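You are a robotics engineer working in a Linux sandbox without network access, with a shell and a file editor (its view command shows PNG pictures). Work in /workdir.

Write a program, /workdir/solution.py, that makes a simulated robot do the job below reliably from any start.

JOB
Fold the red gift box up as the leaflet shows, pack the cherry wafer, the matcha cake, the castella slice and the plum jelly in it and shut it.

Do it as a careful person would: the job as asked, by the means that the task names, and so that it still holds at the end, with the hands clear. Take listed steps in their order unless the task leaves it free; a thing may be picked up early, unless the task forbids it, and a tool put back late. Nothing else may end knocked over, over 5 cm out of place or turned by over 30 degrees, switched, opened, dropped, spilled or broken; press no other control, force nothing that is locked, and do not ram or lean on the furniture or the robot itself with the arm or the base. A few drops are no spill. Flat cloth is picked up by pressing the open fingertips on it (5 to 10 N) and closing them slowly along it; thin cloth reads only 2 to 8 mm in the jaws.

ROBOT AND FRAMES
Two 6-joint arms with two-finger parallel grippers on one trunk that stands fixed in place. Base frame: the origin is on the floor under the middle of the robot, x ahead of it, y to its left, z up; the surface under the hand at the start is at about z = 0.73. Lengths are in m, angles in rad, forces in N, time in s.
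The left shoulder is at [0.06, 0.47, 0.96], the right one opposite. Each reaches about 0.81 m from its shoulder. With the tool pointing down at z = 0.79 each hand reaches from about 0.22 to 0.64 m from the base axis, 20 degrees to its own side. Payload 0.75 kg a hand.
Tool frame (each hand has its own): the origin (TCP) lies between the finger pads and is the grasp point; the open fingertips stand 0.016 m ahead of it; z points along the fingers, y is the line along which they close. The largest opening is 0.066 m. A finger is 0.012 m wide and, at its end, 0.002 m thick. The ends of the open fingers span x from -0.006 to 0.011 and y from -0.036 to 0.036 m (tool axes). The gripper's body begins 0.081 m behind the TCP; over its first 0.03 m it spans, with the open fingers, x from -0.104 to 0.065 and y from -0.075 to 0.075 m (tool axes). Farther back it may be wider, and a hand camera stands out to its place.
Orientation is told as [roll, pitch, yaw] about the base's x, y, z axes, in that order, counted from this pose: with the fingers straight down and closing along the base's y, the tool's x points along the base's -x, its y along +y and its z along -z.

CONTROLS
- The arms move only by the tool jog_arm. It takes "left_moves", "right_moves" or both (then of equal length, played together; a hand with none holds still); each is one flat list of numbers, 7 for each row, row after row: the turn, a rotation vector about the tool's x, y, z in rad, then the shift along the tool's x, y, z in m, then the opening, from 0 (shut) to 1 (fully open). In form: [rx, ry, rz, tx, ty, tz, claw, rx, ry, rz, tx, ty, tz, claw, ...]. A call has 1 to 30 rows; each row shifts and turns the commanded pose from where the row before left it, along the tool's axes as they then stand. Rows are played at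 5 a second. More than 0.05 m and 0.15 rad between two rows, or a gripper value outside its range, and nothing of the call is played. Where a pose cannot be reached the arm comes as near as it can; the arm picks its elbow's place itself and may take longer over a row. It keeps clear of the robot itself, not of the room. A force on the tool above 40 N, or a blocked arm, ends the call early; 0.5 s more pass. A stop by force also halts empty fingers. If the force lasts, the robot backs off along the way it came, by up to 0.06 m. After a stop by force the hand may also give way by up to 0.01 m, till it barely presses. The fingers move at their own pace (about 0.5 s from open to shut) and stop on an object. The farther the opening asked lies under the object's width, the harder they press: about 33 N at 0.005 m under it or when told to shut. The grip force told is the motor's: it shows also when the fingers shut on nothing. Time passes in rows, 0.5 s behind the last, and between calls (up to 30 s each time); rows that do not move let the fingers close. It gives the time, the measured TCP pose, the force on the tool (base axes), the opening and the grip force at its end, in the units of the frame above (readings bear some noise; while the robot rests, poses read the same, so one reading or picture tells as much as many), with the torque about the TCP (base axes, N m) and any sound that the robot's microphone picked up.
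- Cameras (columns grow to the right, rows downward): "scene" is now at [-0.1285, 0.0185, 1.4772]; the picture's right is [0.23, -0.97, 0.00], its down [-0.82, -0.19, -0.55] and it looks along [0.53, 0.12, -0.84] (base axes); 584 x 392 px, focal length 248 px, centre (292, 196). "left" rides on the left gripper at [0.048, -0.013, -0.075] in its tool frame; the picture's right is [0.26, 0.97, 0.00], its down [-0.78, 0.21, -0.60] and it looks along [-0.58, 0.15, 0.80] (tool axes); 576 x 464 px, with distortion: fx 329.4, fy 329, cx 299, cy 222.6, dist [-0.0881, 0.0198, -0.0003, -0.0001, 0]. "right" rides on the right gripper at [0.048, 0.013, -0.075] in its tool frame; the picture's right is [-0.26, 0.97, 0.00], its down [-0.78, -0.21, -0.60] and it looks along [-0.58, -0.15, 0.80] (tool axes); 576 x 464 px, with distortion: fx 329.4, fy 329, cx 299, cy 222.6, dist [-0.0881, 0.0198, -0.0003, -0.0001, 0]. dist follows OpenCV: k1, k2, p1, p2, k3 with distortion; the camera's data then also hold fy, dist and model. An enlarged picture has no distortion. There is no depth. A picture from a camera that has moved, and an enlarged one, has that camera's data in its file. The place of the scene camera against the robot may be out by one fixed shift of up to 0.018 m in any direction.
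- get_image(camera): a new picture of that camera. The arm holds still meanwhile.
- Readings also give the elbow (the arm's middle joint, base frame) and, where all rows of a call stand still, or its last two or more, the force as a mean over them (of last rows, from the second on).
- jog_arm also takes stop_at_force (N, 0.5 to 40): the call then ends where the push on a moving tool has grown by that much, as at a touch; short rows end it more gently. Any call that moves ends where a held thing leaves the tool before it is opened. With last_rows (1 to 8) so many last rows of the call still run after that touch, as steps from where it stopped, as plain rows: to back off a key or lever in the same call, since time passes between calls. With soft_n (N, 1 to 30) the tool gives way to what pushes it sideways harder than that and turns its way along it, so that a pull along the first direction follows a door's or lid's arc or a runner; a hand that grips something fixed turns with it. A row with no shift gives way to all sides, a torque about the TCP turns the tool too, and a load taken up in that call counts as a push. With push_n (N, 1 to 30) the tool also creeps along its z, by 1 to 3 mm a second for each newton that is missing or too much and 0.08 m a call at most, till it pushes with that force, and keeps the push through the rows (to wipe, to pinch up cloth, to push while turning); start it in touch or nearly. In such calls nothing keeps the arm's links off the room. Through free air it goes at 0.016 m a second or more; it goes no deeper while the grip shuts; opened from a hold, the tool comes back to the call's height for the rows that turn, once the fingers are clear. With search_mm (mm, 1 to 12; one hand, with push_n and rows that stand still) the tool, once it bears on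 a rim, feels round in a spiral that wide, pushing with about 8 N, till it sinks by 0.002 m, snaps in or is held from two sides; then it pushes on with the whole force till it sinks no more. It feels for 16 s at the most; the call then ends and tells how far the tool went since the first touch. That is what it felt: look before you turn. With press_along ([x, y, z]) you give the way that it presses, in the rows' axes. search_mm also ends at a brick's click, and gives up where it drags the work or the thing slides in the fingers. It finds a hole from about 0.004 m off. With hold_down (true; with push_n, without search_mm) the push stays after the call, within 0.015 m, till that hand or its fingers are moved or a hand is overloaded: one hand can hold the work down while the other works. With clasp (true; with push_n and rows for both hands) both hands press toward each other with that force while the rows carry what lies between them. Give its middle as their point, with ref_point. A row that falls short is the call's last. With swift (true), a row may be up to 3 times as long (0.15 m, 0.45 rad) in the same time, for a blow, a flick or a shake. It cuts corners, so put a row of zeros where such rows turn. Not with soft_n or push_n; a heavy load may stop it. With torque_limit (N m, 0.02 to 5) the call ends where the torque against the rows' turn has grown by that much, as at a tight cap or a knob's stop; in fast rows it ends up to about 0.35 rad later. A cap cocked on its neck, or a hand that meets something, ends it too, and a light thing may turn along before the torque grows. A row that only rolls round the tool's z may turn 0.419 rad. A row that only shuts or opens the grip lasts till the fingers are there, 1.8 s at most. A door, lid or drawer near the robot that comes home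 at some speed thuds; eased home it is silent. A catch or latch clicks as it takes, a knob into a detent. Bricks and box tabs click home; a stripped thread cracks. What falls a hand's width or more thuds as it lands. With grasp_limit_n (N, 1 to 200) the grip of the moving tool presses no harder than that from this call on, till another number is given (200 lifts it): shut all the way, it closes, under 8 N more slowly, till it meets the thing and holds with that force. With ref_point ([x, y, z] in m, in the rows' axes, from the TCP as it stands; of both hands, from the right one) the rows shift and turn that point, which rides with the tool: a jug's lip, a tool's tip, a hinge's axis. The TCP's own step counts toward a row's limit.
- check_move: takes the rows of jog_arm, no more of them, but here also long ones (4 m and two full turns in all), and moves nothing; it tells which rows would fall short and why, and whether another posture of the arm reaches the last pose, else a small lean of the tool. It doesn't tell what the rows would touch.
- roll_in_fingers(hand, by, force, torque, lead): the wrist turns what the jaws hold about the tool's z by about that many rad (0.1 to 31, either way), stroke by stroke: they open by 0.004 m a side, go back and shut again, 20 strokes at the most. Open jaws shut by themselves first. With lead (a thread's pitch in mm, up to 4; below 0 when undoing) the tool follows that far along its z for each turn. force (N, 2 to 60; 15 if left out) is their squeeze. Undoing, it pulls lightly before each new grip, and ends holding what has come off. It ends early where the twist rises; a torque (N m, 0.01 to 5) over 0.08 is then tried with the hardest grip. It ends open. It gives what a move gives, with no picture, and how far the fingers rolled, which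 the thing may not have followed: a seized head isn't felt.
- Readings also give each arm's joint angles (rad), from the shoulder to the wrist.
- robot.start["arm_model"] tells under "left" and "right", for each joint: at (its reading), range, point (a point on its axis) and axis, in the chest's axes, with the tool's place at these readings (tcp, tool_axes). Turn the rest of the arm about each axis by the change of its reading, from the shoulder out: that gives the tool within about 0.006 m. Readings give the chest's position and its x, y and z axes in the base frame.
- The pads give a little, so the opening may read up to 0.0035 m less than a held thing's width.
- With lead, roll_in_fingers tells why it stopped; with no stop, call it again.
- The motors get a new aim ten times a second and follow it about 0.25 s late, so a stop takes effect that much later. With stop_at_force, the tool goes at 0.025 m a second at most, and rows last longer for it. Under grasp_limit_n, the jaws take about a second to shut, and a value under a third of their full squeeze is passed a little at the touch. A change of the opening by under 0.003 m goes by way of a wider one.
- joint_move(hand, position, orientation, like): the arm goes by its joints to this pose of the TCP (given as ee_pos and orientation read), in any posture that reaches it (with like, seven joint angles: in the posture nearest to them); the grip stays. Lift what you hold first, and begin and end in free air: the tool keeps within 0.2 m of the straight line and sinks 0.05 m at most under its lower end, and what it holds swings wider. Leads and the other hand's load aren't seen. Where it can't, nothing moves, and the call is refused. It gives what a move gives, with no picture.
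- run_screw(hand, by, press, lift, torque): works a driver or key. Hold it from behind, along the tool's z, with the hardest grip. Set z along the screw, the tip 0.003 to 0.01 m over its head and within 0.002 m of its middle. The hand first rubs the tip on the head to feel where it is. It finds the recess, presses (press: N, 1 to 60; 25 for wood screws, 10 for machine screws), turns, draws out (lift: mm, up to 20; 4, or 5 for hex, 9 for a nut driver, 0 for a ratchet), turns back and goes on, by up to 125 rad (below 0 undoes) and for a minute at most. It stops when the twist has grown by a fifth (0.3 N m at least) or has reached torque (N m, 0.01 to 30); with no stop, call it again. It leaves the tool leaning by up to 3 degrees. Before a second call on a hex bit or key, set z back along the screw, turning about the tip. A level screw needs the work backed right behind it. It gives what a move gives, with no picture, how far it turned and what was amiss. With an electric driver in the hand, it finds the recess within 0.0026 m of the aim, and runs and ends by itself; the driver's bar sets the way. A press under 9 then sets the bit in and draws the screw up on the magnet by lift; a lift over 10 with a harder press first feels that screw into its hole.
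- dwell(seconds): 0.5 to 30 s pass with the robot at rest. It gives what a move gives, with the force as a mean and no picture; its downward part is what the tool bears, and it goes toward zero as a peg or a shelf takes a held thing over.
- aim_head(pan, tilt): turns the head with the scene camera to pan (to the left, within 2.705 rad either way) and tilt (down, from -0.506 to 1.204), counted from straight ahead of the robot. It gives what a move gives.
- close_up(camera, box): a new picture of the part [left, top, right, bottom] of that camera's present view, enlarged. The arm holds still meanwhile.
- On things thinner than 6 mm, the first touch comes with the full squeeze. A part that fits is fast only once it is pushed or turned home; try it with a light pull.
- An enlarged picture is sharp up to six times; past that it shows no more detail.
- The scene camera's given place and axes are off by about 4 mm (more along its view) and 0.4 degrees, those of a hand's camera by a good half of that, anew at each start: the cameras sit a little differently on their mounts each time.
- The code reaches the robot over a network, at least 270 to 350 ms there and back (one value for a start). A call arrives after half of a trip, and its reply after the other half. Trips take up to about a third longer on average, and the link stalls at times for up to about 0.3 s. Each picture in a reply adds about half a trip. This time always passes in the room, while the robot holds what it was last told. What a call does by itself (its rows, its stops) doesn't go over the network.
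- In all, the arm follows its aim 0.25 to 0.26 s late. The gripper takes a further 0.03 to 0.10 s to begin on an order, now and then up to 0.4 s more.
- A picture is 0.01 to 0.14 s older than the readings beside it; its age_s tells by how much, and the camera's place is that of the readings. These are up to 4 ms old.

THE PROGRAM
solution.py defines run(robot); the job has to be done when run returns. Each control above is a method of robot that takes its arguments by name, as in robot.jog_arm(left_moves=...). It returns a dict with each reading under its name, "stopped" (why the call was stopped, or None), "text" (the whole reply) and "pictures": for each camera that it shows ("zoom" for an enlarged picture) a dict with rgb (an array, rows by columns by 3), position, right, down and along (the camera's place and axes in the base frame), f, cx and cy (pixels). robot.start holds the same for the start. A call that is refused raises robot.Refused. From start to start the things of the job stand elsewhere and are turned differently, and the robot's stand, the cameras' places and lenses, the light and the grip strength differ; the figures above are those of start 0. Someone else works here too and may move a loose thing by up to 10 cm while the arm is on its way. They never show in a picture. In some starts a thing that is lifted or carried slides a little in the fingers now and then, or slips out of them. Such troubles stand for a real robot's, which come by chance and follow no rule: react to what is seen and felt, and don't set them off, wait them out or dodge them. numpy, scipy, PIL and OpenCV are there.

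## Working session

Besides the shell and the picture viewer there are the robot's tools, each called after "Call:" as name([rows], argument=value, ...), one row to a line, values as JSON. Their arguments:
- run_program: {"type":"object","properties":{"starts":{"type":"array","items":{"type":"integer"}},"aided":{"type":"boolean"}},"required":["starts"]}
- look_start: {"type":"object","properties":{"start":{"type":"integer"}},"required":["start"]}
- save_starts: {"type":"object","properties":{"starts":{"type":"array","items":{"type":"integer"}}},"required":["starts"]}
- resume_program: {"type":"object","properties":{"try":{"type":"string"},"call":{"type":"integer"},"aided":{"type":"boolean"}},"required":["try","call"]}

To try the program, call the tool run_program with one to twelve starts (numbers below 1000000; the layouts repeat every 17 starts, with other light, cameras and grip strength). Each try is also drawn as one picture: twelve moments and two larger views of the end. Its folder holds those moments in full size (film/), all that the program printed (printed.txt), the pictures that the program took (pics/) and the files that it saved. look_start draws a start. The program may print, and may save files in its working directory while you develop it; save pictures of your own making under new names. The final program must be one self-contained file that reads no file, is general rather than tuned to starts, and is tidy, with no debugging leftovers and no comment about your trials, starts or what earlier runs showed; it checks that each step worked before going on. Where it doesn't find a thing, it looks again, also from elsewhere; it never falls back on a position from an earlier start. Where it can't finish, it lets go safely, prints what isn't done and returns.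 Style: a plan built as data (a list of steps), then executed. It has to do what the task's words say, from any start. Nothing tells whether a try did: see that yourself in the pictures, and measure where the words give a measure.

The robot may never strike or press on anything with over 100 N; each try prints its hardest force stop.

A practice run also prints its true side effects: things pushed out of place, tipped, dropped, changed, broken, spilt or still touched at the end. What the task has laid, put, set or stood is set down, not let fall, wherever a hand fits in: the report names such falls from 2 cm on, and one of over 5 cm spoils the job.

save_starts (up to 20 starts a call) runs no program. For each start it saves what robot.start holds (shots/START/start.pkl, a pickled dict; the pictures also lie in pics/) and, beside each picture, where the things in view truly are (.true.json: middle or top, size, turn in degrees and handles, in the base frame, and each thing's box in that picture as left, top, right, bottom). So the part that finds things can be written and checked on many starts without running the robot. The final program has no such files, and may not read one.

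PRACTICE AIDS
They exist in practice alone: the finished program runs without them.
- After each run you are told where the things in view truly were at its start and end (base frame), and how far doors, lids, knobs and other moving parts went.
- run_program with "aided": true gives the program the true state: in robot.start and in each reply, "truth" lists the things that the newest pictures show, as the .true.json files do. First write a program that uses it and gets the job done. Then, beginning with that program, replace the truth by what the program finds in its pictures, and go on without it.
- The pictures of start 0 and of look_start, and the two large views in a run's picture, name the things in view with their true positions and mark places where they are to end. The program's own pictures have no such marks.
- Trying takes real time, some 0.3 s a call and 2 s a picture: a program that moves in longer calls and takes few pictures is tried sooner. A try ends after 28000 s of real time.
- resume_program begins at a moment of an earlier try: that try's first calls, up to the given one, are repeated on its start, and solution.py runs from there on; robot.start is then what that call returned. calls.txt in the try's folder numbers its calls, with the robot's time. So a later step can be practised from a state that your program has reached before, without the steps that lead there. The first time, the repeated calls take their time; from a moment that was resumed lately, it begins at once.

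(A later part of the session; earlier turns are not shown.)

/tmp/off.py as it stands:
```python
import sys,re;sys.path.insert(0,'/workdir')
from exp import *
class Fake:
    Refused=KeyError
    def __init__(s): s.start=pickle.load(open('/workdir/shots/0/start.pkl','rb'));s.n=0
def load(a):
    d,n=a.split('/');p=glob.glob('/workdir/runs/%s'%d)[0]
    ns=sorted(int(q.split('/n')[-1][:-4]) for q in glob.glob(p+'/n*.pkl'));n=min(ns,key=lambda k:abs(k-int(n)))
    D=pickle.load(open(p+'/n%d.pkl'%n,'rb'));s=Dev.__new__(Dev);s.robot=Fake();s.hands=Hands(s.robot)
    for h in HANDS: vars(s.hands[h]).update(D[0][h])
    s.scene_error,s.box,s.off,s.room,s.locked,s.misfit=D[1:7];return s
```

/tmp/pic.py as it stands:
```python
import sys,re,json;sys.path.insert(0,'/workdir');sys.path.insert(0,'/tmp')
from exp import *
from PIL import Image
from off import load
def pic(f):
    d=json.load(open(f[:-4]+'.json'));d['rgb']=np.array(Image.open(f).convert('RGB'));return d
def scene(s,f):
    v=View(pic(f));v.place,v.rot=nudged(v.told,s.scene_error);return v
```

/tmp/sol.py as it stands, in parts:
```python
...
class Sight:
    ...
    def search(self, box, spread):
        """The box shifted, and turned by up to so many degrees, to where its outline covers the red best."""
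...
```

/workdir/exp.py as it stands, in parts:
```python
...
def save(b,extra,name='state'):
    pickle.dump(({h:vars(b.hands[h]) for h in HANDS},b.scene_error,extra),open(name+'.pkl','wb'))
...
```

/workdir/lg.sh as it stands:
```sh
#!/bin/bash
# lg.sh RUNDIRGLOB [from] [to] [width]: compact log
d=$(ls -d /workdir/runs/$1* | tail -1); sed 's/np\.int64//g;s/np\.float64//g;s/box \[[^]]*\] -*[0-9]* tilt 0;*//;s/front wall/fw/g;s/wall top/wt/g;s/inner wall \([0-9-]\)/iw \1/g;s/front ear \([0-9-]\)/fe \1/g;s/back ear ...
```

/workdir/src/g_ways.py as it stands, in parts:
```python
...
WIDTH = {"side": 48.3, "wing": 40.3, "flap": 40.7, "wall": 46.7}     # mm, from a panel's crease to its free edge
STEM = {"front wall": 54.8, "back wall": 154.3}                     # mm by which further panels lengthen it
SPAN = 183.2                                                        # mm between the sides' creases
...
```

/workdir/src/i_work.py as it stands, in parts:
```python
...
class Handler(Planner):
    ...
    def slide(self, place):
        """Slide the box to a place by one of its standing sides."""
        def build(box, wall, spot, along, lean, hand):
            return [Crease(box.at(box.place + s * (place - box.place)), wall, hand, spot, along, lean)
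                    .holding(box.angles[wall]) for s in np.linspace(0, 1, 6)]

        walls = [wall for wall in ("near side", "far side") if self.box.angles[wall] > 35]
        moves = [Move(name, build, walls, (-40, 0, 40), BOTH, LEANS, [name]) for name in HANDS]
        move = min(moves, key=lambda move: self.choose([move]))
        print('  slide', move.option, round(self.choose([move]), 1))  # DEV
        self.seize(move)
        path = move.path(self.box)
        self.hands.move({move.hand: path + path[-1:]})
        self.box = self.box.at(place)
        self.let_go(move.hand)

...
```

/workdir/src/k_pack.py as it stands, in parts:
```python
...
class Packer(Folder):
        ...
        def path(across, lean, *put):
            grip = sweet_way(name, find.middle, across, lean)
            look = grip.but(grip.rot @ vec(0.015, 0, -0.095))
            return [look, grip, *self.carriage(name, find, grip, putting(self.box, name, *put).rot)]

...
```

```bash
cd /workdir; for d in runs/079* runs/080* runs/081*; do n=$(basename $d); l=$(grep -n '^rolled' $d/log.txt | head -1 | cut -d: -f1); [ -n "$l" ] && { echo "- $n $(./lg.sh $n $((l-1)) $((l-1)) 100)"; ./lg.sh $n $l $((l+1)) 200 | sed 's/lid flap [0-9.]*;//;s/[LR]be [0-9.]*;*//g;s/back wall [0-9.-]*;*//;s/ [0-9]* #[0-9]* / /;s/lid [0-9.-]*;*//'; }; done
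```

```text
- 079_start18  staged 0.1 [(25, 1, -30), (-65, 10, 30, -1)]
rolled r lag [2.8 2.4 8.9] w23.8 wt 96.7; Rfe 90.3; iw 35.5; fw 90.5;  Lfe 90.3; Lside 90.3 
squeezed r lag [1.7 2.1 7.1] w8.4 Rfe 89.6; iw 103.2; fw 89.7; wt 77.2;  Lfe 89.6; Lside 90.3 
- 079_start19  staged 0.1 [(25, 1, -30), (-65, 10, 30, -1)]
rolled r lag [1.3 0.5 7.5] w25.5 wt 98.2; iw 33.5; Rfe 90; fw 90.5;  Rside 90.2; Lfe 90; Lside 90 
FAULT stopped in row 6 (right hand): the held thing left the tool; the commanded pose is now the measured one
- 079_start20  staged 0.1 [(25, 1, -15), (-65, 25, 30, 1)]
rolled r lag [2.6 0.2 5.5] w24.3 wt 96.5; Rfe 89.8; iw 40.4; fw 89.4;  Rside 90.1; Lfe 90; Lside 90.1 
squeezed r lag [3.4 3.1 6.1] w15.1 Rfe 89.6; iw 92.1; fw 88.8; wt 77;  Rside 90.1; Lfe 89.6; Lside 90.1 
- 079_start21  staged 0.0 [(25, 1, -30), (-65, 25, 0, 1)]
rolled r lag [ 0.5 1.5 10.9] w24.9 wt 97.4; Rfe 92.2; iw 29.1; fw 90.6;  Lfe 92.1; Lside 90.3 
FAULT stopped in row 6 (right hand): the held thing left the tool; the commanded pose is now the measured one
- 079_start22  staged 0.1 [(25, 1, 0), (-65, 40, 30, -1)]
rolled r lag [ 4.2 0.5 11.8] w26.7 wt 73.5; iw 48.1; Rfe 93.7; fw 90.3;  Lfe 93.7; Lside 87.5 
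squeezed r lag [ 4.9 -1. 8.6] w9.9 Rfe 89.6; iw 107.2; fw 89.7; wt 70;  Lfe 89.6; Rside 89.4; Lside 90.1 
- 079_start24 FAULT stopped in row 28 (left hand): the held thing left the tool; the commanded pose is now the mea
rolled l lag [ 6.3 -0.4 10.8] w28.0 Lfe 89.3; wt 50.9; iw 84.8; fw 87.3; Lside 87.3; Rside 87; Rfe 89.3 
squeezed l lag [ 8.8 0.5 11.8] w7.9 Lfe 90; iw 119.4; fw 90.5; wt 60.1; Lside 88; Rside 87.9; Rfe 90 
- 079_start25 FAULT stopped in row 28 (left hand): the held thing left the tool; the commanded pose is now the mea
rolled l lag [ 4.1 1.2 11.9] w21.9 Lfe 91.3; wt 40.3; iw 99.7; fw 90.5; Rfe 92; Rside 85.3 
FAULT stopped in row 6 (left hand): the held thing left the tool; the commanded pose is now the measured one
- 079_start26 FAULT stopped in row 28 (left hand): the held thing left the tool; the commanded pose is now the mea
rolled l lag [ 2.1 1.5 10.8] w24.7 wt 94.6; iw 37.8; fw 89.5;   Lside 90.5; Rfe 89.6; Rside 90.4 
squeezed l lag [ 2.2 6. 15.5] w9.0 iw 108.1; fw 89.8; wt 69.8;    Rfe 89.6; Lside 90.4; Rside 90.3 
- 079_start28  staged 0.1 [(25, 1, -30), (-65, 10, 30, 1)]
rolled l lag [ 0.8 2.7 11.9] w27.1 wt 97.8; Lfe 89.9; iw 24.4; fw 90.4; Lside 90.1; Rfe 89.9; Rside 90.2 
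squeezed l lag [0.4 1.9 9.3] w12.4 Lfe 89.6; iw 101.5; fw 89.3; wt 71.7; Lside 90.1; Rfe 89.6; Rside 89.7 
- 079_start30  staged 0.1 [(25, 1, -15), (-65, 25, 30, -1)]
rolled l lag [2. 0.4 8. ] w24.3 wt 88.8; iw 45.8; Lfe 91.2; fw 90.3; Rfe 92.6; Rside 89.1 
squeezed l lag [ 2.5 -0.4 5. ] w8.2 Lfe 89.6; iw 102.7; fw 89.9; wt 77.7; Rfe 89.6; Lside 90; Rside 90 
- 079_start31  staged 0.1 [(25, 1, -30), (-65, 10, 30, -1)]
rolled r lag [4.4 1.7 8.4] w24.8 Rfe 90.1; wt 94.8; iw 39.4; fw 88.5;  Rside 89.8; Lside 91.7; Lfe 89.6 
squeezed r lag [1.9 1.9 3.4] w7.8 Rfe 89.6; fw 89.9; iw 109.7; wt 70.5;  Lfe 89.6; Rside 90; Lside 91.9 
- 080_start23  staged 0.0 [('r', 25, 1, -30), ('l', -65, 10, 30, -1)]
rolled r lag [ 1.5 -0.8 8.6] w25.2 wt 97.8; Rfe 90; iw 34; fw 90.5; Rside 90; Lside 90; Lfe 90 
squeezed r lag [ 3.1 -0.7 4.9] w8.4 Rfe 89.6; fw 89.8; iw 105.1; wt 75.3; Lfe 89.6; Rside 90; Lside 90 
- 080_start27  staged 0.1 [('r', 25, 1, 0), ('l', -65, 40, 30, -1)]
rolled r lag [ 5.2 2. 14.1] w26.1 wt 76.7; iw 37.2; Rfe 94.5; fw 90.6; Rside 87.8; Lfe 94.5; Lside 87.8 
squeezed r lag [6.1 0. 7.7] w8.1 Rfe 89.6; iw 103; fw 89.7; wt 77.4; Lfe 89.6; Rside 89.3; Lside 90.3 
- 080_start32 FAULT stopped in row 28 (right hand): the held thing left the tool; the commanded pose is now the me
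rolled r lag [1.5 0.2 7.5] w24.6 wt 95.1; Rfe 89.5; iw 41.7; fw 88.4;  Rside 90; Lfe 89.5; Lside 90.1 
squeezed r lag [ 3.6 4.8 12.5] w11.2 Rfe 89.6; iw 103.6; fw 89.9; wt 70.3;  Rside 89.6; Lfe 89.6; Lside 90 
- 080_start33  staged 0.1 [('r', 25, 1, -30), ('l', -65, 10, 30, -1)]
rolled r lag [ 1.1 -1.8 7.1] w24.5 wt 51.6; iw 89.4; Rfe 92.7; fw 90.6; Rside 86; Lfe 92.7; Lside 86 
squeezed r lag [ 2.1 -2.7 -1.4] w8.1 Rfe 89.9; fw 90.5; iw 119.8; wt 59.7; Lfe 89.9; Rside 87.8; Lside 87.8 
- 080_start34  staged 0.1 [('r', 25, 1, 0), ('l', -65, 40, 30, -1)]
rolled r lag [ 2.9 0.4 11.8] w25.5 wt 94.3; iw 22.1; fw 90.5; Rfe 90; Lfe 90; Lside 91.6 
squeezed r lag [ 5.2 0.6 12. ] w10.5 iw 106.3; wt 68.9; fw 90.5; Rfe 90; Lfe 90; Lside 91.5 
- 080_start35  staged 0.1 [('r', 25, 1, 0), ('l', -65, 40, 30, -1)]
rolled r lag [ 4.6 1.3 12.1] w25.5 wt 70; iw 51.4; Rfe 94.1; fw 90.6; Lfe 94.1; Lside 87.1 
squeezed r lag [5. 0.2 9. ] w8.5 iw 102.7; fw 89.7; wt 77.6; Rfe 89.6; Lfe 89.6; Rside 90; Lside 90 
- 080_start37 FAULT stopped in row 28 (right hand): the held thing left the tool; the commanded pose is now the me
rolled r lag [ 2. -1.5 8.2] w24.5 Rfe 89.5; wt 96.2; iw 39.6; fw 88; Rside 90.1; Lfe 89.5; Lside 90.1 
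squeezed r lag [ 5.8 4.1 15.5] w17.3 Rfe 89.5; wt 93.2; iw 67.3; fw 88.7; Rside 90.1; Lfe 89.5; Lside 90.1 
- 080_start39  staged 0.0 [('r', 25, 1, -30), ('l', -65, 25, 0, 1)]
rolled r lag [-2.1 1.7 9.4] w27.9 wt 98.1; iw 25.6; Rfe 90; fw 90.5;  Rside 90; Lfe 90; Lside 90.1 
FAULT stopped in row 6 (right hand): the held thing left the tool; the commanded pose is now the measured one
- 080_start41  staged 0.0 [('l', 25, 1, -30), ('r', -65, 25, 15, 1)]
rolled l lag [-0.7 1.2 5.3] w23.9 wt 96.7; iw 48.7; fw 88.3;   Lside 90.2; Rside 91.2; Rfe 89.6 
squeezed l lag [-1.1 1.9 2.7] w8.7 fw 89.7; iw 101.8; wt 78.6;   Lside 90.1; Rfe 89.6; Rside 91.2 
- 080_start43 FAULT stopped in row 2 (left hand): the held thing left the tool; the commanded pose is now the meas
rolled l lag [ 1. 2.1 10.1] w24.4 wt 94.8; iw 39.6; fw 88.9;  Lside 90; Rfe 89.6; Rside 90.4 
squeezed l lag [ 1.7 5.4 13.1] w8.3 iw 102.7; fw 89.7; wt 77.6;  Rfe 89.6; Lside 90.1; Rside 90.3 
- 080_start45  staged 0.0 [('l', 25, 1, -30), ('r', -65, 25, 15, 1)]
rolled l lag [3.3 2.2 6.7] w24.7 Lfe 90; wt 97.8; iw 39.5; fw 90.5;  Lside 90.2; Rfe 90; Rside 90.2 
squeezed l lag [4.5 2.3 4.3] w8.0 fw 89.7; iw 103; wt 77.4;  Lside 90.2; Rfe 89.6; Rside 90.2 
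- 080_start46  staged 0.0 [('r', 25, 1, -30), ('l', -65, 10, 30, -1)]
rolled r lag [-0.2 1.6 9.9] w26.4 wt 95.7; iw 28.8; Rfe 93.3; fw 90.6;   Rside 90.3; Lfe 93.3; Lside 90.3 
squeezed r lag [2.1 0.7 7.3] w8.4 Rfe 89.7; iw 103.4; fw 90.1; wt 77;   Lfe 89.7; Rside 90.2; Lside 90.3 
- 081_start47 FAULT stopped in row 28 (left hand): the held thing left the tool; the commanded pose is now the mea
rolled l lag [ 4.3 1.7 10.5] w25.4 wt 97.6; Lfe 89.9; iw 27.3; fw 90.4; Rfe 89.9; Rside 90.4 
squeezed l lag [ 9.2 2.8 16.6] w10.9 Lfe 89.8; wt 69.5; iw 104.6; fw 90.3; Rfe 89.8; Rside 90.4 
- 081_start48  staged 0.1 [('r', 25, 1, -15), ('l', -65, 25, 30, 1, -76)]
rolled r lag [ 1.2 1.1 10.6] w25.2 wt 97.2; iw 27; Rfe 89.7; fw 90.1; Rside 90; Lfe 89.7; Lside 90 
squeezed r lag [ 3.5 -0.1 9.9] w8.2 Rfe 89.6; iw 102.6; fw 89.7; wt 77.8; Lfe 89.6; Rside 90; Lside 90 
- 081_start50  staged 0.1 [('r', 25, 1, -30), ('l', -65, 10, 30, -1, -76)]
rolled r lag [1.4 0.3 9. ] w25.5 wt 98.2; Rfe 90; iw 30.8; fw 90.5; Rside 90.2; Lfe 90; Lside 90.1 
squeezed r lag [ 1.9 -1.2 7.7] w8.4 Rfe 89.6; iw 102; fw 89.7; wt 78.4; Rside 89.9; Lfe 89.6; Lside 90.1 
- 081_start51  staged 0.1 [('r', 25, 1, 0), ('l', -65, 40, 30, -1, -76)]
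rolled r lag [ 3.8 -0. 9. ] w24.9 wt 93.9; iw 33.2; fw 88.7; Rfe 90.7; Lfe 90.9; Rside 89.6; Lside 89.6 
squeezed r lag [ 3. -0. 7.1] w8.6 iw 102.2; fw 89.9; wt 78.2; Rfe 89.6; Lfe 89.6; Rside 90.1; Lside 90.1 
- 081_start52  staged 0.1 [('r', 25, 1, -30), ('l', -65, 10, 30, -1, -76)]
rolled r lag [ 2. 2.3 12. ] w26.4 wt 76.8; iw 47.5; Rfe 93.8; fw 90.6;  Rside 87.9; Lfe 93.8; Lside 87.9 
squeezed r lag [4.2 2. 7.9] w8.3 Rfe 89.6; iw 104.2; fw 90; wt 76.2;  Lfe 89.6; Rside 90; Lside 90 
- 081_start53 FAULT stopped in row 3 (right hand): the held thing left the tool; the commanded pose is now the mea
rolled r lag [ 1.5 1.8 11.9] w24.7 Rfe 89.5; wt 96.5; iw 31.9; fw 88.4; Lfe 89.5; Lside 90.3 
squeezed r lag [ 2.1 6.5 16.3] w11.6 Rfe 89.8; iw 101.2; wt 70.9; fw 90.3; Lfe 89.8; Lside 90.3 
- 081_start54  staged 0.1 [('r', 25, 1, -15), ('l', -65, 25, 30, 1, -76)]
rolled r lag [ 3. -0.5 9. ] w24.7 wt 34.1; iw 101; Rfe 90; fw 90.5;  Lfe 91.9; Lside 84.7 
squeezed r lag [ 2.3 -1.9 -1.4] w8.0 Rfe 89.9; fw 90.5; iw 119.9; wt 59.5;  Lfe 90; Rside 88.1; Lside 87.7 
- 081_start55  staged 0.1 [('r', 25, 1, 0), ('l', -65, 40, 30, -1, -76)]
rolled r lag [ 3.8 3.5 17.4] w27.0 iw 67.1; fw 90.8; Rfe 96.2; Lfe 94.3; Rside 85.8; Lside 84.7 
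squeezed r lag [ 4.2 -0.5 3.2] w8.3 iw 119.3; fw 90.5; Rfe 90; wt 60.1; Lfe 90; Rside 87.9; Lside 88 
- 081_start56  staged 0.0 [('r', 25, 1, -30), ('l', -65, 25, 0, 1, -76)]
rolled r lag [1.8 1.5 8.1] w24.5 Rfe 90.2; wt 96.6; iw 37.6; fw 90.2; Lfe 90.1; Lside 90.4 
squeezed r lag [1.7 1. 5.2] w8.3 Rfe 89.6; iw 102.3; fw 89.7; wt 78.1; Lfe 89.6; Lside 90.3 
- 081_start58  staged 0.0 [('l', 25, 1, -30), ('r', -65, 25, 15, 1, -76)]
rolled l lag [2.1 2.9 9.8] w24.5 wt 97.6; iw 35.7; fw 88.5;   Lside 90.3; Rside 91; Rfe 89.6 
squeezed l lag [1. 2.5 7.6] w9.7 iw 108.2; fw 89.8; wt 69.8;   Lside 90.3; Rfe 89.6; Rside 91 
- 081_start59  staged 0.0 [('l', 25, 1, -30), ('r', -65, 25, 15, 1, -76)]
rolled l lag [ 2. 3.7 11.1] w25.2 Lfe 89.9; wt 98; iw 28.2; fw 90.5;  Lside 90; Rside 90.4; Rfe 90.8 
squeezed l lag [1.3 1.9 7.8] w9.6 Lfe 89.6; iw 108.4; fw 89.8; wt 69.7;  Lside 90; Rfe 89.6; Rside 90.1 
- 081_start62  staged 0.1 [('l', 25, 1, -30), ('r', -65, 10, 30, 1, -76)]
rolled l lag [ 3.6 5.9 26.9] w25.9 wt 42; iw 51.3; Lfe 114.9; fw 92.5; Rfe 111.2; Rside 83.1 
FAULT stopped in row 4 (left hand): the force on the tool passed its limit at 40 N (the readings are from after the stop); the commanded pose is now the measured one
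```

```bash
cd /workdir; cat > /tmp/sides.py <<'E'
import sys;sys.path.insert(0,'/tmp')
from pic import *
for d in sorted(glob.glob('/workdir/runs/08[01]*')):
    steps=[(int(re.search(r'#(\d+)',l).group(1)),l[3:].split('#')[0].rsplit(' ',2)[0]) for l in open(d+'/log.txt') if l.startswith('==')]
    vs=sorted(int(f.split('/v')[-1][:-4]) for f in glob.glob(d+'/v*.pkl'))
    o=[]
    for (n,w),(m,_) in zip(steps,steps[1:]):
        if not any(k in w for k in ('crease the near side','crease the far side','ear','front wall')) or 'wing' in w or ' up' in w and 'front' not in w or 'loosen' in w: continue
        v=[k for k in vs if n<k<=m]
        if not v: continue
        t=pickle.load(open(d+'/v%d.pkl'%v[-1],'rb'))[3].angles
        o.append('%s %d/%d'%(''.join(x[0] for x in w.split() if x not in('the','in','up','fold','stand')),round(t['near side']),round(t['far side'])))
    hold=[l.split("), (")[1].strip()[:-2].replace('np.float64','') for l in open(d+'/log.txt') if l.startswith('  staged') and ("'left'" in l or "'right'" in l)][:2]
    print(d[-11:],' | '.join(o),hold)
E
python3 /tmp/sides.py
```

```text
080_start23 cns 93/63 | cfs 81/92 | nfe 80/92 | ffe 81/92 | nbe 81/92 | fbe 81/90 | fw 81/88 ["'r', (50.0), -70, 8, 0", "'l', (-50.0), 70, 36, -60"]
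080_start27 cns 92/62 | cfs 79/88 | nfe 79/88 | ffe 79/86 | nbe 81/86 | fbe 81/85 | fw 81/85 ["'r', (50.0), -70, 8, 30", "'l', (-50.0), 70, 36, -60"]
080_start32 cns 92/62 | cfs 80/88 | nfe 79/88 | ffe 79/87 | nbe 79/87 | fbe 79/86 | fw 78/86 ["'r', (50.0), -70, 8, 30", "'l', (-50.0), 70, 36, -60"]
080_start33 cns 91/62 | cfs 80/94 | nfe 79/93 | ffe 79/92 | nbe 80/92 | fbe 80/88 | fw 80/86 ["'r', (50.0), -70, 22, 30", "'l', (-50.0), 70, 36, -60"]
080_start34 cns 92/59 | cfs 91/93 | nfe 90/93 | ffe 90/92 | nbe 90/92 | fbe 90/91 | fw 89/90 ["'r', (50.0), -70, 36, 60", "'l', (-50.0), 70, 8, 0"]
080_start35 cns 91/58 | cfs 78/92 | nfe 78/91 | ffe 78/90 | nbe 79/90 | fbe 79/87 | fw 79/87 ["'r', (50.0), -70, 8, 30", "'l', (-50.0), 70, 36, -60"]
080_start37 cns 93/59 | cfs 85/91 | nfe 82/91 | ffe 82/90 | nbe 82/90 | fbe 82/88 | fw 82/86 ["'r', (50.0), -70, 8, 60", "'l', (-50.0), 70, 36, -60"]
080_start39 cns 92/62 | cfs 78/92 | nfe 78/91 | ffe 79/90 | nbe 79/90 | fbe 79/87 | fw 79/87 ["'r', (50.0), -70, 36, 30", "'l', (-50.0), 70, 36, -60"]
080_start41 cns 92/59 | cfs 75/90 | nfe 79/90 | ffe 79/89 | nbe 80/89 | fbe 80/86 | fw 80/85 ["'l', (50.0), -70, 8, 60", "'r', (-50.0), 45, 36, -30"]
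080_start43 cns 90/62 | cfs 77/94 | nfe 77/94 | ffe 78/92 | nbe 79/92 | fbe 79/91 | fw 79/90 ["'l', (50.0), -70, 8, 60", "'r', (-50.0), 70, 36, -60"]
080_start45 cns 92/57 | cfs 81/91 | nfe 80/90 | ffe 81/88 | nbe 80/88 | fbe 80/87 | fw 80/86 ["'l', (50.0), -70, 22, 30", "'r', (-50.0), 70, 36, -60"]
080_start46 cns 91/62 | cfs 79/90 | nfe 80/89 | ffe 80/88 | nbe 80/88 | fbe 80/86 | fw 80/86 ["'r', (50.0), -70, 8, 30", "'l', (-50.0), 70, 36, -60"]
081_start47 cns 92/61 | cfs 83/93 | nfe 83/93 | ffe 83/92 | nbe 83/92 | fbe 82/91 | fw 82/92 ["'l', (50.0), -70, 36, 30", "'r', (-50.0), 70, 36, -60"]
081_start48 cns 92/63 | cfs 81/93 | nfe 80/93 | ffe 80/92 | nbe 80/92 | fbe 80/91 | fw 80/89 ["'r', (50.0), -70, 8, 0", "'l', (-50.0), 70, 36, -60"]
081_start50 cns 93/62 | cfs 82/89 | nfe 80/89 | ffe 81/89 | nbe 80/89 | fbe 80/89 | fw 80/89 ["'r', (50.0), -70, 22, 30", "'l', (-50.0), 70, 36, -60"]
081_start51 cns 91/59 | cfs 79/93 | nfe 79/93 | ffe 80/92 | nbe 81/92 | fbe 81/90 | fw 81/89 ["'r', (50.0), -70, 8, 30", "'l', (-50.0), 70, 36, -60"]
081_start52 cns 91/58 | cfs 79/90 | nfe 78/90 | ffe 79/88 | nbe 79/88 | fbe 79/88 | fw 79/86 ["'r', (50.0), -70, 8, 30", "'l', (-50.0), 70, 36, -60"]
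081_start53 cns 93/61 | cfs 81/94 | nfe 80/93 | ffe 81/92 | nbe 80/92 | fbe 80/91 | fw 80/91 ["'r', (50.0), -45, 36, 30", "'l', (-50.0), 70, 36, -60"]
081_start54 cns 90/59 | cfs 76/91 | nfe 75/91 | ffe 76/90 | nbe 76/90 | fbe 76/88 | fw 76/87 ["'r', (50.0), -70, 22, 30", "'l', (-50.0), 70, 36, -60"]
081_start55 cns 92/61 | cfs 79/90 | nfe 80/90 | ffe 80/88 | nbe 81/88 | fbe 81/85 | fw 81/84 ["'r', (50.0), -70, 36, 30", "'l', (-50.0), 70, 36, -60"]
081_start56 cns 91/59 | cfs 78/93 | nfe 77/93 | ffe 78/92 | nbe 78/92 | fbe 78/92 | fw 78/92 ["'r', (50.0), -70, 36, 30", "'l', (-50.0), 70, 36, -60"]
081_start58 cns 94/60 | cfs 79/90 | nfe 81/89 | ffe 82/89 | nbe 79/89 | fbe 79/88 | fw 79/88 ["'l', (50.0), -70, 8, 60", "'r', (-50.0), 70, 36, -30"]
081_start59 cns 91/62 | cfs 80/93 | nfe 79/92 | ffe 80/90 | nbe 80/90 | fbe 80/87 | fw 80/86 ["'r', (50.0), 70, 36, -60", "'r', (-50.0), 70, 22, -60"]
081_start62 cns 89/54 | cfs 71/94 | nfe 72/91 | ffe 74/88 | nbe 77/88 | fbe 78/84 | fw 78/85 ["'l', (50.0), -70, 36, 30", "'r', (-50.0), 70, 36, -60"]
```

```bash
cd /workdir; sed -n 158,180p runs/081_start62/calls.txt | cut -c1-160; ls runs/081_start62/pics | wc -l; ls runs/081_start62/pics | grep png | sed -n 30,60p | tr '\n' ' '; cat dev.py; ls runs/081_start62/film
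```

```text
158 414.0 s get_image
159 414.5 s close_up
160 423.0 s jog_arm
161 423.3 s close_up
162 426.1 s jog_arm
163 429.5 s jog_arm
164 434.0 s jog_arm
165 436.3 s dwell
166 437.3 s jog_arm
167 439.6 s dwell
168 440.6 s jog_arm
169 442.9 s dwell
170 443.9 s jog_arm
171 446.2 s dwell
172 447.2 s jog_arm
173 449.5 s dwell
174 450.4 s jog_arm
175 452.8 s dwell
176 457.1 s dwell
177 460.9 s jog_arm
178 462.5 s jog_arm
179 465.9 s jog_arm
180 468.3 s jog_arm
226
085_zoom.png 100_scene.png 101_zoom.png 103_zoom.png 119_scene.png 120_zoom.png 122_zoom.png 141_scene.png 142_zoom.png 144_zoom.png 163_scene.png 164_zoom.png 166_zoom.png 173_scene.png 174_zoom.png 176_zoom.png 193_scene.png 194_zoom.png 196_zoom.png 219_scene.png 220_zoom.png 222_zoom.png 228_scene.png 229_zoom.png 231_zoom.png 245_scene.png 246_zoom.png 248_zoom.png 262_scene.png 263_zoom.png 265_zoom.png import json,numpy as np,cv2
from PIL import Image
def load(path):
    c=json.load(open(path.replace('.png','.json')))
    c={k:(np.array(v) if isinstance(v,list) else v) for k,v in c.items()}
    c['rgb']=np.array(Image.open(path).convert('RGB'))
    return c
def proj(c,X):
    d=np.asarray(X)-c['position']
    z=d@c['along'];x=d@c['right']/z;y=d@c['down']/z
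    if 'dist' in c:
        k1,k2,p1,p2,k3=c['dist'];r2=x*x+y*y;s=1+k1*r2+k2*r2*r2+k3*r2**3
        x,y=x*s+2*p1*x*y+p2*(r2+2*x*x),y*s+p1*(r2+2*y*y)+2*p2*x*y
    return np.stack([c['cx']+c['f']*x,c['cy']+c.get('fy',c['f'])*y],-1)
def rect(c,o,yaw,ur,vr,z,s=3):
    v=np.arange(vr[1],vr[0],-1/s)/1000;u=np.arange(ur[1],ur[0],-1/s)/1000
    V,U=np.meshgrid(v,u)
    X=np.stack([o[0]+U*np.cos(yaw)-V*np.sin(yaw),o[1]+U*np.sin(yaw)+V*np.cos(yaw),0*U+z],-1)
    p=(proj(c,X)-0.5).astype(np.float32)
    return cv2.remap(c['rgb'],p[...,0],p[...,1],cv2.INTER_CUBIC)
def sheet(paths,out,cols=3,scale=1.0):
    ims=[Image.open(p).convert('RGB') if isinstance(p,str) else Image.fromarray(p) for p in paths]
    ims=[i.resize((int(i.width*scale),int(i.height*scale)),Image.LANCZOS) for i in ims]
    w=max(i.width for i in ims);h=max(i.height for i in ims)
    cols=min(cols,len(ims))
    W=Image.new('RGB',(w*cols,h*((len(ims)+cols-1)//cols)))
    for j,i in enumerate(ims): W.paste(i,((j%cols)*w,(j//cols)*h))
    W.save(out)
if __name__=='__main__':
    import sys
    sheet(sys.argv[3:],'/workdir/pics/s.png',int(sys.argv[1]),float(sys.argv[2]))
00_0s.png
01_72s.png
02_142s.png
03_276s.png
04_461s.png
05_596s.png
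06_744s.png
07_912s.png
08_1097s.png
09_1211s.png
10_1356s.png
11_1418s.png
```

```bash
cd /workdir; python3 - <<'E'
from PIL import Image
d='runs/081_start62/'
im=Image.open(d+'film/04_461s.png');print(im.size)
a=im.crop((170,110,430,290)).resize((780,540),Image.LANCZOS)
b=Image.open(d+'pics/166_zoom.png').resize((780,523));c=Image.open(d+'pics/164_zoom.png').resize((780,523));e=Image.open(d+'pics/174_zoom.png').resize((780,523))
W=Image.new('RGB',(1560,1070));W.paste(a,(0,0));W.paste(b,(780,0));W.paste(c,(0,545));W.paste(e,(780,545));W.save('pics/s.png')
E
```

```text
(640, 400)
```

View /workdir/pics/s.png

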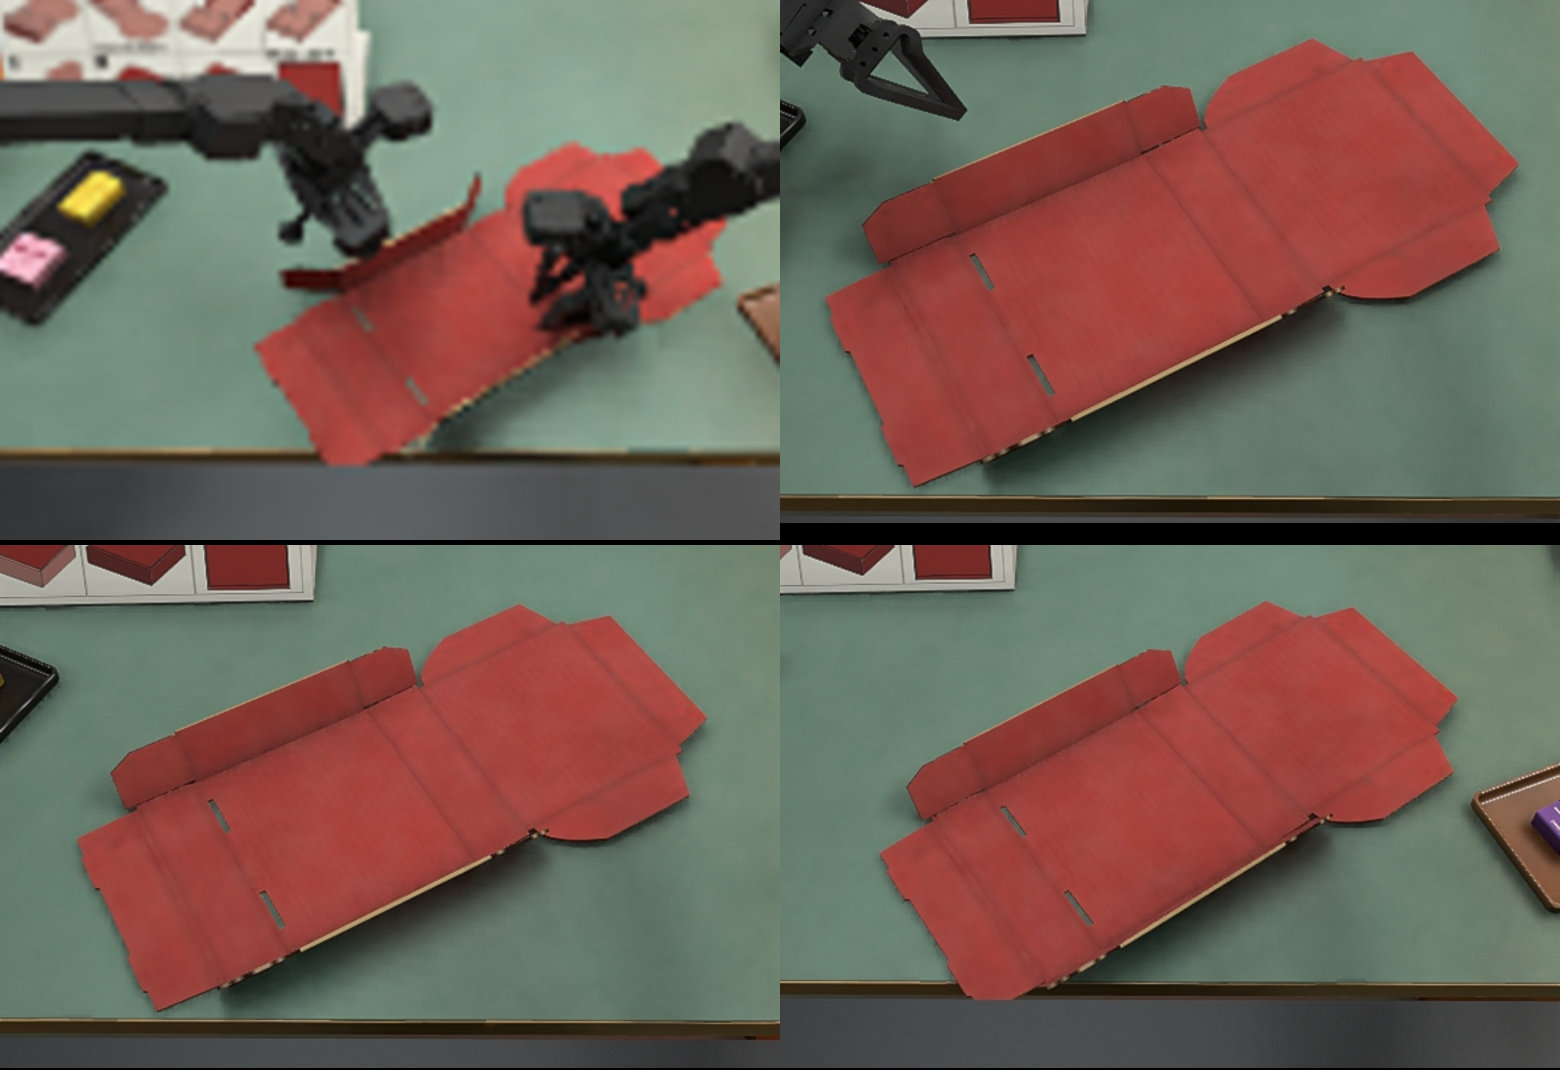

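```bash
cd /workdir; for n in 081_start55 081_start54 081_start47 080_start34 080_start41; do l=$(grep -n '^== crease the far side' runs/$n/log.txt | head -1 | cut -d: -f1); echo "- $n"; ./lg.sh $n $((l-2)) $((l+9)) 200 | sed 's/[LR][bf]e [0-9.-]*;*//g;s/back wall [0-9.-]*;*//' | awk 'NR<=7 || /^free|^LOC/'; done
```

```text
- 081_start55
free 669 #232 l lag [2.8 1.1 0.4] w40.0   
LOC [404. 41. -36.] mis 0.004 err [ 0.3 -0.7 0.2] *ns 92-1 *nfe -26-0 *nbe -26+1
== crease the far side 684 #238 
 staged 0.0 [('r', 'right', -50, 1, 15), ('l', (-50.0), 70, 36, -60)]
short 13.4 707 #244 r lag [8.3 1.8 5.4] w41.2 Rside 138.1;  Lside 78.8;  
short 11.1 711 #246 r lag [7.5 1.8 4.4] w41.1 Rside 140.3;  Lside 78.8;  
short 9.1 714 #248 r lag [6.6 1.8 3.7] w41.4 Rside 142.6;  Lside 78.8;  
free 733 #257 r lag [-1. 0.9 1.1] w39.9  Lside 78.8;  
- 081_start54
free 366 #140 l lag [2.9 0.7 1.1] w39.7   
LOC [384. 1. -36.] mis 0.002 err [-1.3 0.1 -0. ] iw 0+6 *ns 90-0 *nfe -21+0 *nbe -22+1
== crease the far side 380 #146  
 staged 0.0 [('r', 'right', -50, 1, 15), ('l', (-50.0), 70, 36, -60)]
short 12.3 403 #152 r lag [7.7 0.7 5.2] w40.7 Rside 139.6;   Lside 75.6;  
short 9.3 407 #154 r lag [6.5 0.8 3.9] w41.1 Rside 142.6;   Lside 75.6;  
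short 7.6 410 #156 r lag [6.1 0.4 3. ] w40.9 Rside 144.6;   Lside 75.6;  
free 430 #165 r lag [1.1 0.6 1.9] w40.0   Lside 75.9;  
- 081_start47
free 465 #167 r lag [ 1.3 1.4 -0.2] w39.8  Rside 92.5; Lside 61.5;  
LOC [386. -2. -35.] mis 0.001 err [-0.3 -1.1 0.5] *ns 92-2 *nfe -28-1 *nbe -29+2
== crease the far side 480 #173  lid -1.7 
 staged 0.0 [('l', 'left', -50, 1, 15), ('r', (-50.0), 70, 36, -60)]
short 14.9 504 #179 l lag [8.4 0.7 6.4] w40.8 Lside 139.2;   Rside 83.4;  lid -1.8 
short 13.2 507 #181 l lag [8. 0.9 5.5] w40.9 Lside 141;   Rside 83.4;  lid -1.8 
short 11.1 511 #183 l lag [7.1 1. 4.7] w40.7 Lside 143;   Rside 83.4;  lid -1.8 
free 531 #192 l lag [2.5 0.1 0.3] w40.1  Lside 93.1;  Rside 83.4; lid -1.8;  
- 080_start34
free 368 #139 l lag [ 0. -0.8 0.4] w40.1 Lside 92.1;   
LOC [440. -17. 15.] mis 0.001 err [ 0.7 0.4 -0.2] iw 0+6 *ns 92-1 *nfe -31+2 *nbe -31-1
== crease the far side 380 #145  
 place 2.1 -> 0.3 [ 0.38 -0.04 -15.001]
 slide ('near side', 40, -1, 15, 'left') 0.0
LOC [380. -40. -14.] mis 0.002 err [-0.1 -0.4 -0.1] iw 0+6
 staged 0.1 [('r', 'right', -50, -1, -15), ('l', (-50.0), 70, 8, 0)]
- 080_start41
free 360 #133 r lag [-1.8 -1.5 -1. ] w40.0   
LOC [ 421. -118. 10.] mis 0.002 err [-0.2 0.5 0.1] *ns 92-1 *nfe -28+1 *nbe -28-1
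== crease the far side 372 #139 
 place 10.1 -> 0.3 [ 0.36 -0.14 -5. ]
 slide ('near side', -40, 1, -30, 'left') 0.0
LOC [ 360. -140. -5.] mis 0.002 err [-0.4 0. 0.1] 
 staged 0.1 [('l', 'left', -50, -1, 0), ('r', (-50.0), 45, 36, -30)]
```

```bash
cd /workdir; for d in runs/080* runs/081*; do n=$(basename $d); echo "$n $(awk '/^==/{s=$4" "$5} /^scoop/{for(i=1;i<=NF;i++) if($i ~ /^w[0-9]/) printf "%s:%s ", substr(s,1,1) substr(s,index(s," ")+1,1), substr($i,2)}' $d/log.txt | cut -c1-150)"; done; grep -h -A3 '^== stand the near wing' runs/081_start{47,48,50,52}/log.txt | grep -v crossi | cut -c1-100 | head -20; ./lg.sh 081_start55 1 50 170 | grep -v '^LOC'
```

```text
080_start23 ns:2.0 fs:7.3 fw:1.9 nw:1.9 fw:1.9 fu:2.0 
080_start27 ns:1.8 fs:2.0 fw:2.9 nw:7.8 nw:2.0 fw:2.1 fu:1.9 
080_start32 ns:2.1 fs:2.8 fw:1.8 nw:7.0 fw:7.5 fu:3.6 
080_start33 ns:1.9 fs:2.1 fw:2.1 nw:6.6 fw:2.0 
080_start34 ns:1.7 fs:7.4 fw:2.1 nw:6.1 fw:3.2 fu:1.8 
080_start35 ns:2.2 fs:2.1 fw:1.7 nw:7.1 nw:2.1 fw:2.1 fu:1.9 
080_start37 ns:1.9 fs:7.6 fw:1.8 nw:5.0 fw:8.7 fu:3.6 
080_start39 ns:2.3 fs:4.1 fw:2.2 nw:7.4 nw:3.0 fw:5.8 fu:7.2 
080_start41 ns:2.0 fs:2.5 fw:2.1 nw:0.0 nw:4.6 fw:6.1 fu:2.4 
080_start43 ns:2.0 fs:6.4 fw:2.0 nw:2.1 fw:8.5 fu:3.7 
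080_start45 ns:1.7 fs:7.7 fw:1.6 nw:1.9 fw:2.1 fu:2.0 
080_start46 ns:1.7 fs:7.0 fw:1.6 nw:2.3 fw:8.6 fu:2.1 
081_start47 ns:1.5 fs:2.2 fw:1.9 nw:2.1 fw:6.3 fu:6.6 
081_start48 ns:1.8 fs:7.6 fw:2.0 nw:7.3 fw:2.2 fu:4.0 
081_start50 ns:1.8 fs:1.9 fw:1.8 nw:2.2 fw:2.2 fu:2.4 
081_start51 ns:2.2 fs:6.0 fw:1.9 nw:2.0 fw:2.1 fu:2.8 
081_start52 ns:1.8 fs:1.8 fw:1.8 nw:2.2 fw:6.3 fu:1.9 
081_start53 ns:1.6 fs:2.1 fw:1.9 nw:2.0 fw:1.9 fu:2.3 
081_start54 ns:1.7 fs:2.1 fw:2.0 nw:2.6 fw:1.9 fu:3.0 
081_start55 ns:2.1 fs:2.0 fw:2.1 nw:6.0 nw:8.4 nw:6.7 nw:7.8 nw:4.9 nw:7.4 nw:4.6 nw:5.5 
081_start56 ns:1.9 fs:7.2 fw:2.1 nw:2.0 fw:2.0 fu:2.4 
081_start58 ns:2.0 fs:7.2 fw:2.3 nw:8.2 fw:2.6 fu:2.5 
081_start59 ns:2.3 fs:6.6 fw:2.0 nw:4.9 fw:2.8 fu:2.3 
081_start62 ns:1.9 fs:2.1 fw:1.9 
== stand the near wing up 1034 #366  box [0.383, 0.061, 0.731] 178 tilt 0; wall top 84.9; inner wall
  place 16.5 -> 0.1 [  0.42   -0.08  -15.001]
  slide ('near side', -40, 1, -15, 'left') 0.0
LOC [421. -75. -15.] mis 0.001 err [-0.2 -0.2  0.3] 
--
== stand the near wing up 901 #327  box [0.371, -0.06, 0.731] 1 tilt 0; wall top 94.4; inner wall 84
  place 18.5 -> 0.1 [  0.42   -0.06  -15.001]
  slide ('near side', 40, -1, 15, 'left') 0.0
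LOC [419. -61. -15.] mis 0.001 err [-1.   0.7 -0.1] wt 94-5 iw 85+6
--
== stand the near wing up 916 #330  box [0.358, -0.062, 0.731] -13 tilt 0; wall top 94; inner wall 8
  place 1.2 -> 0.1 [  0.4    -0.08  -20.001]
  slide ('near side', 40, -1, 15, 'left') 0.0
LOC [400. -78. -20.] mis 0.001 err [-1.8  0.  -0. ] iw 85+6
--
== stand the near wing up 909 #325  box [0.386, -0.023, 0.731] -24 tilt 0; wall top 91.8; inner wall
  staged 0.1 [('r', 'far side', 0, 1, 15), ('l', -20, -1, -20)]
tipped 926 #330  r lag [ 1.1 -0.3  0.1] w1.9 box [0.384, -0.027, 0.741] -23 tilt 6; Rside 89.9; wall
scoop 934 #333  l lag [ 0.5  0.2 -0.5] w2.2 box [0.386, -0.023, 0.732] -24 tilt 0; Llid wing 45.4; w
calib [0.4962 0.0167 6.1138] scene [-0.1 -6.1 -4.3 2.7 2.4 1.7] chi 28.881679455753503 190 shots [7, 7]
== loosen the near side 67 #40 
 place 48.5 -> 0.7 [ 0.38 -0. -30.002]
 drag 0.0 [(0, -150, 8, 0), (0, 150, 22, -60)]
 place 2.1 -> 0.5 [ 0.38 -0.02 -35.003]
 drag 0.0 [(0, -100, 22, 0), (0, 220, 36, -60)]
 staged 0.1 [('r', -50, 1), ('l', -116, -35, 22, -90), ('l', 40, -1, 40)]
heaved 172 #71 r lag [-35.8 -1.1 -8.5] w65.8 box [0.308, 0.007, 0.756] -46 tilt 50; Rside 18.1; back wall -1.7 
down 177 #72 r lag [ 1. -0. -0.8] w65.8 box [0.308, 0.006, 0.757] -47 tilt 51 
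Could not yet loosen the near side: the pictures don't show it done.
== loosen the near side 192 #79 
 place 11.5 -> 1.6 [ 0.4 -0. -35.003]
 drag 0.0 [(50, -100, 8, 30), (-50, 150, 8, -60)]
 place 1.3 -> 1.0 [ 0.38 -0.02 -35.003]
 staged 1.3 [('r', -50, 1), ('l', -116, -35, 22, -90), ('l', 40, 1, -40)]
heaved 257 #98 r lag [-27.1 0.1 -8.8] w66.0 box [0.374, 0.012, 0.8] -37 tilt 45; Lside 40; Rside 64.6; back wall 3 
down 262 #99 r lag [ 0.1 1.9 -0. ] w65.9 box [0.399, -0.001, 0.739] -35 tilt 4; Lside 2.4; Rside 42.7 
Could not yet loosen the near side: the pictures don't show it done.
== loosen the near side 276 #106 
 place 1.9 -> 0.9 [ 0.38 -0.02 -35.003]
 drag 0.0 [(50, -100, 8, 0), (0, 220, 8, -30)]
 place 0.7 -> 0.8 [ 0.38 -0.02 -35.003]
 staged 0.7 [('r', -25, 1), ('l', -116, -10, 22, -90), ('l', 0, 1, -40)]
heaved 342 #125 r lag [-29.7 -0.8 -10.7] w64.1 box [0.35, -0.007, 0.805] -41 tilt 51; Lside 44.6; Rside 50.8; back wall 6.5 
down 347 #126 r lag [-1. 0.9 -1. ] w63.3 box [0.38, -0.024, 0.745] -37 tilt 8; Lside 6.8 
Could not yet loosen the near side: the pictures don't show it done.
== loosen the near side 361 #133 
 place 1.4 -> 1.4 [ 0.4 -0.02 -35.003]
 staged 1.4 [('r', -25, 1), ('l', -116, -10, 22, -90), ('l', 40, -1, 40)]
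heaved 394 #140 r lag [-31.6 -0.3 -11.2] w64.1 box [0.346, -0.008, 0.806] -43 tilt 52; Lside 44.8; Rside 49; back wall 5.3 
down 399 #141 r lag [-1.2 0.6 0.6] w63.6 box [0.377, -0.026, 0.747] -38 tilt 9 
Could not yet loosen the near side: the pictures don't show it done.
== loosen the near side 414 #148 
 place 1.6 -> 1.4 [ 0.4 -0.02 -35.003]
 staged 1.6 [('r', -50, 1), ('l', -116, -35, 22, -90), ('l', 40, 1, -40)]
heaved 446 #155 r lag [ 19.3 -8.6 -11.3] w62.8 box [0.314, -0.026, 0.803] -71 tilt 55; Lside 35.1; Rside 81.1; back wall -2.4 
down 451 #156 r lag [ 0.3 0.4 -0.6] w66.1 box [0.312, -0.013, 0.761] -57 tilt 51; Lside 17.2; Rside 45.5 
== stand the near side up 466 #163 
 place 5.5 -> 0.5 [ 0.44 -0. -30.002]
 drag 0.0 [(50, -100, 8, 30), (-50, 150, 8, -60)]
```

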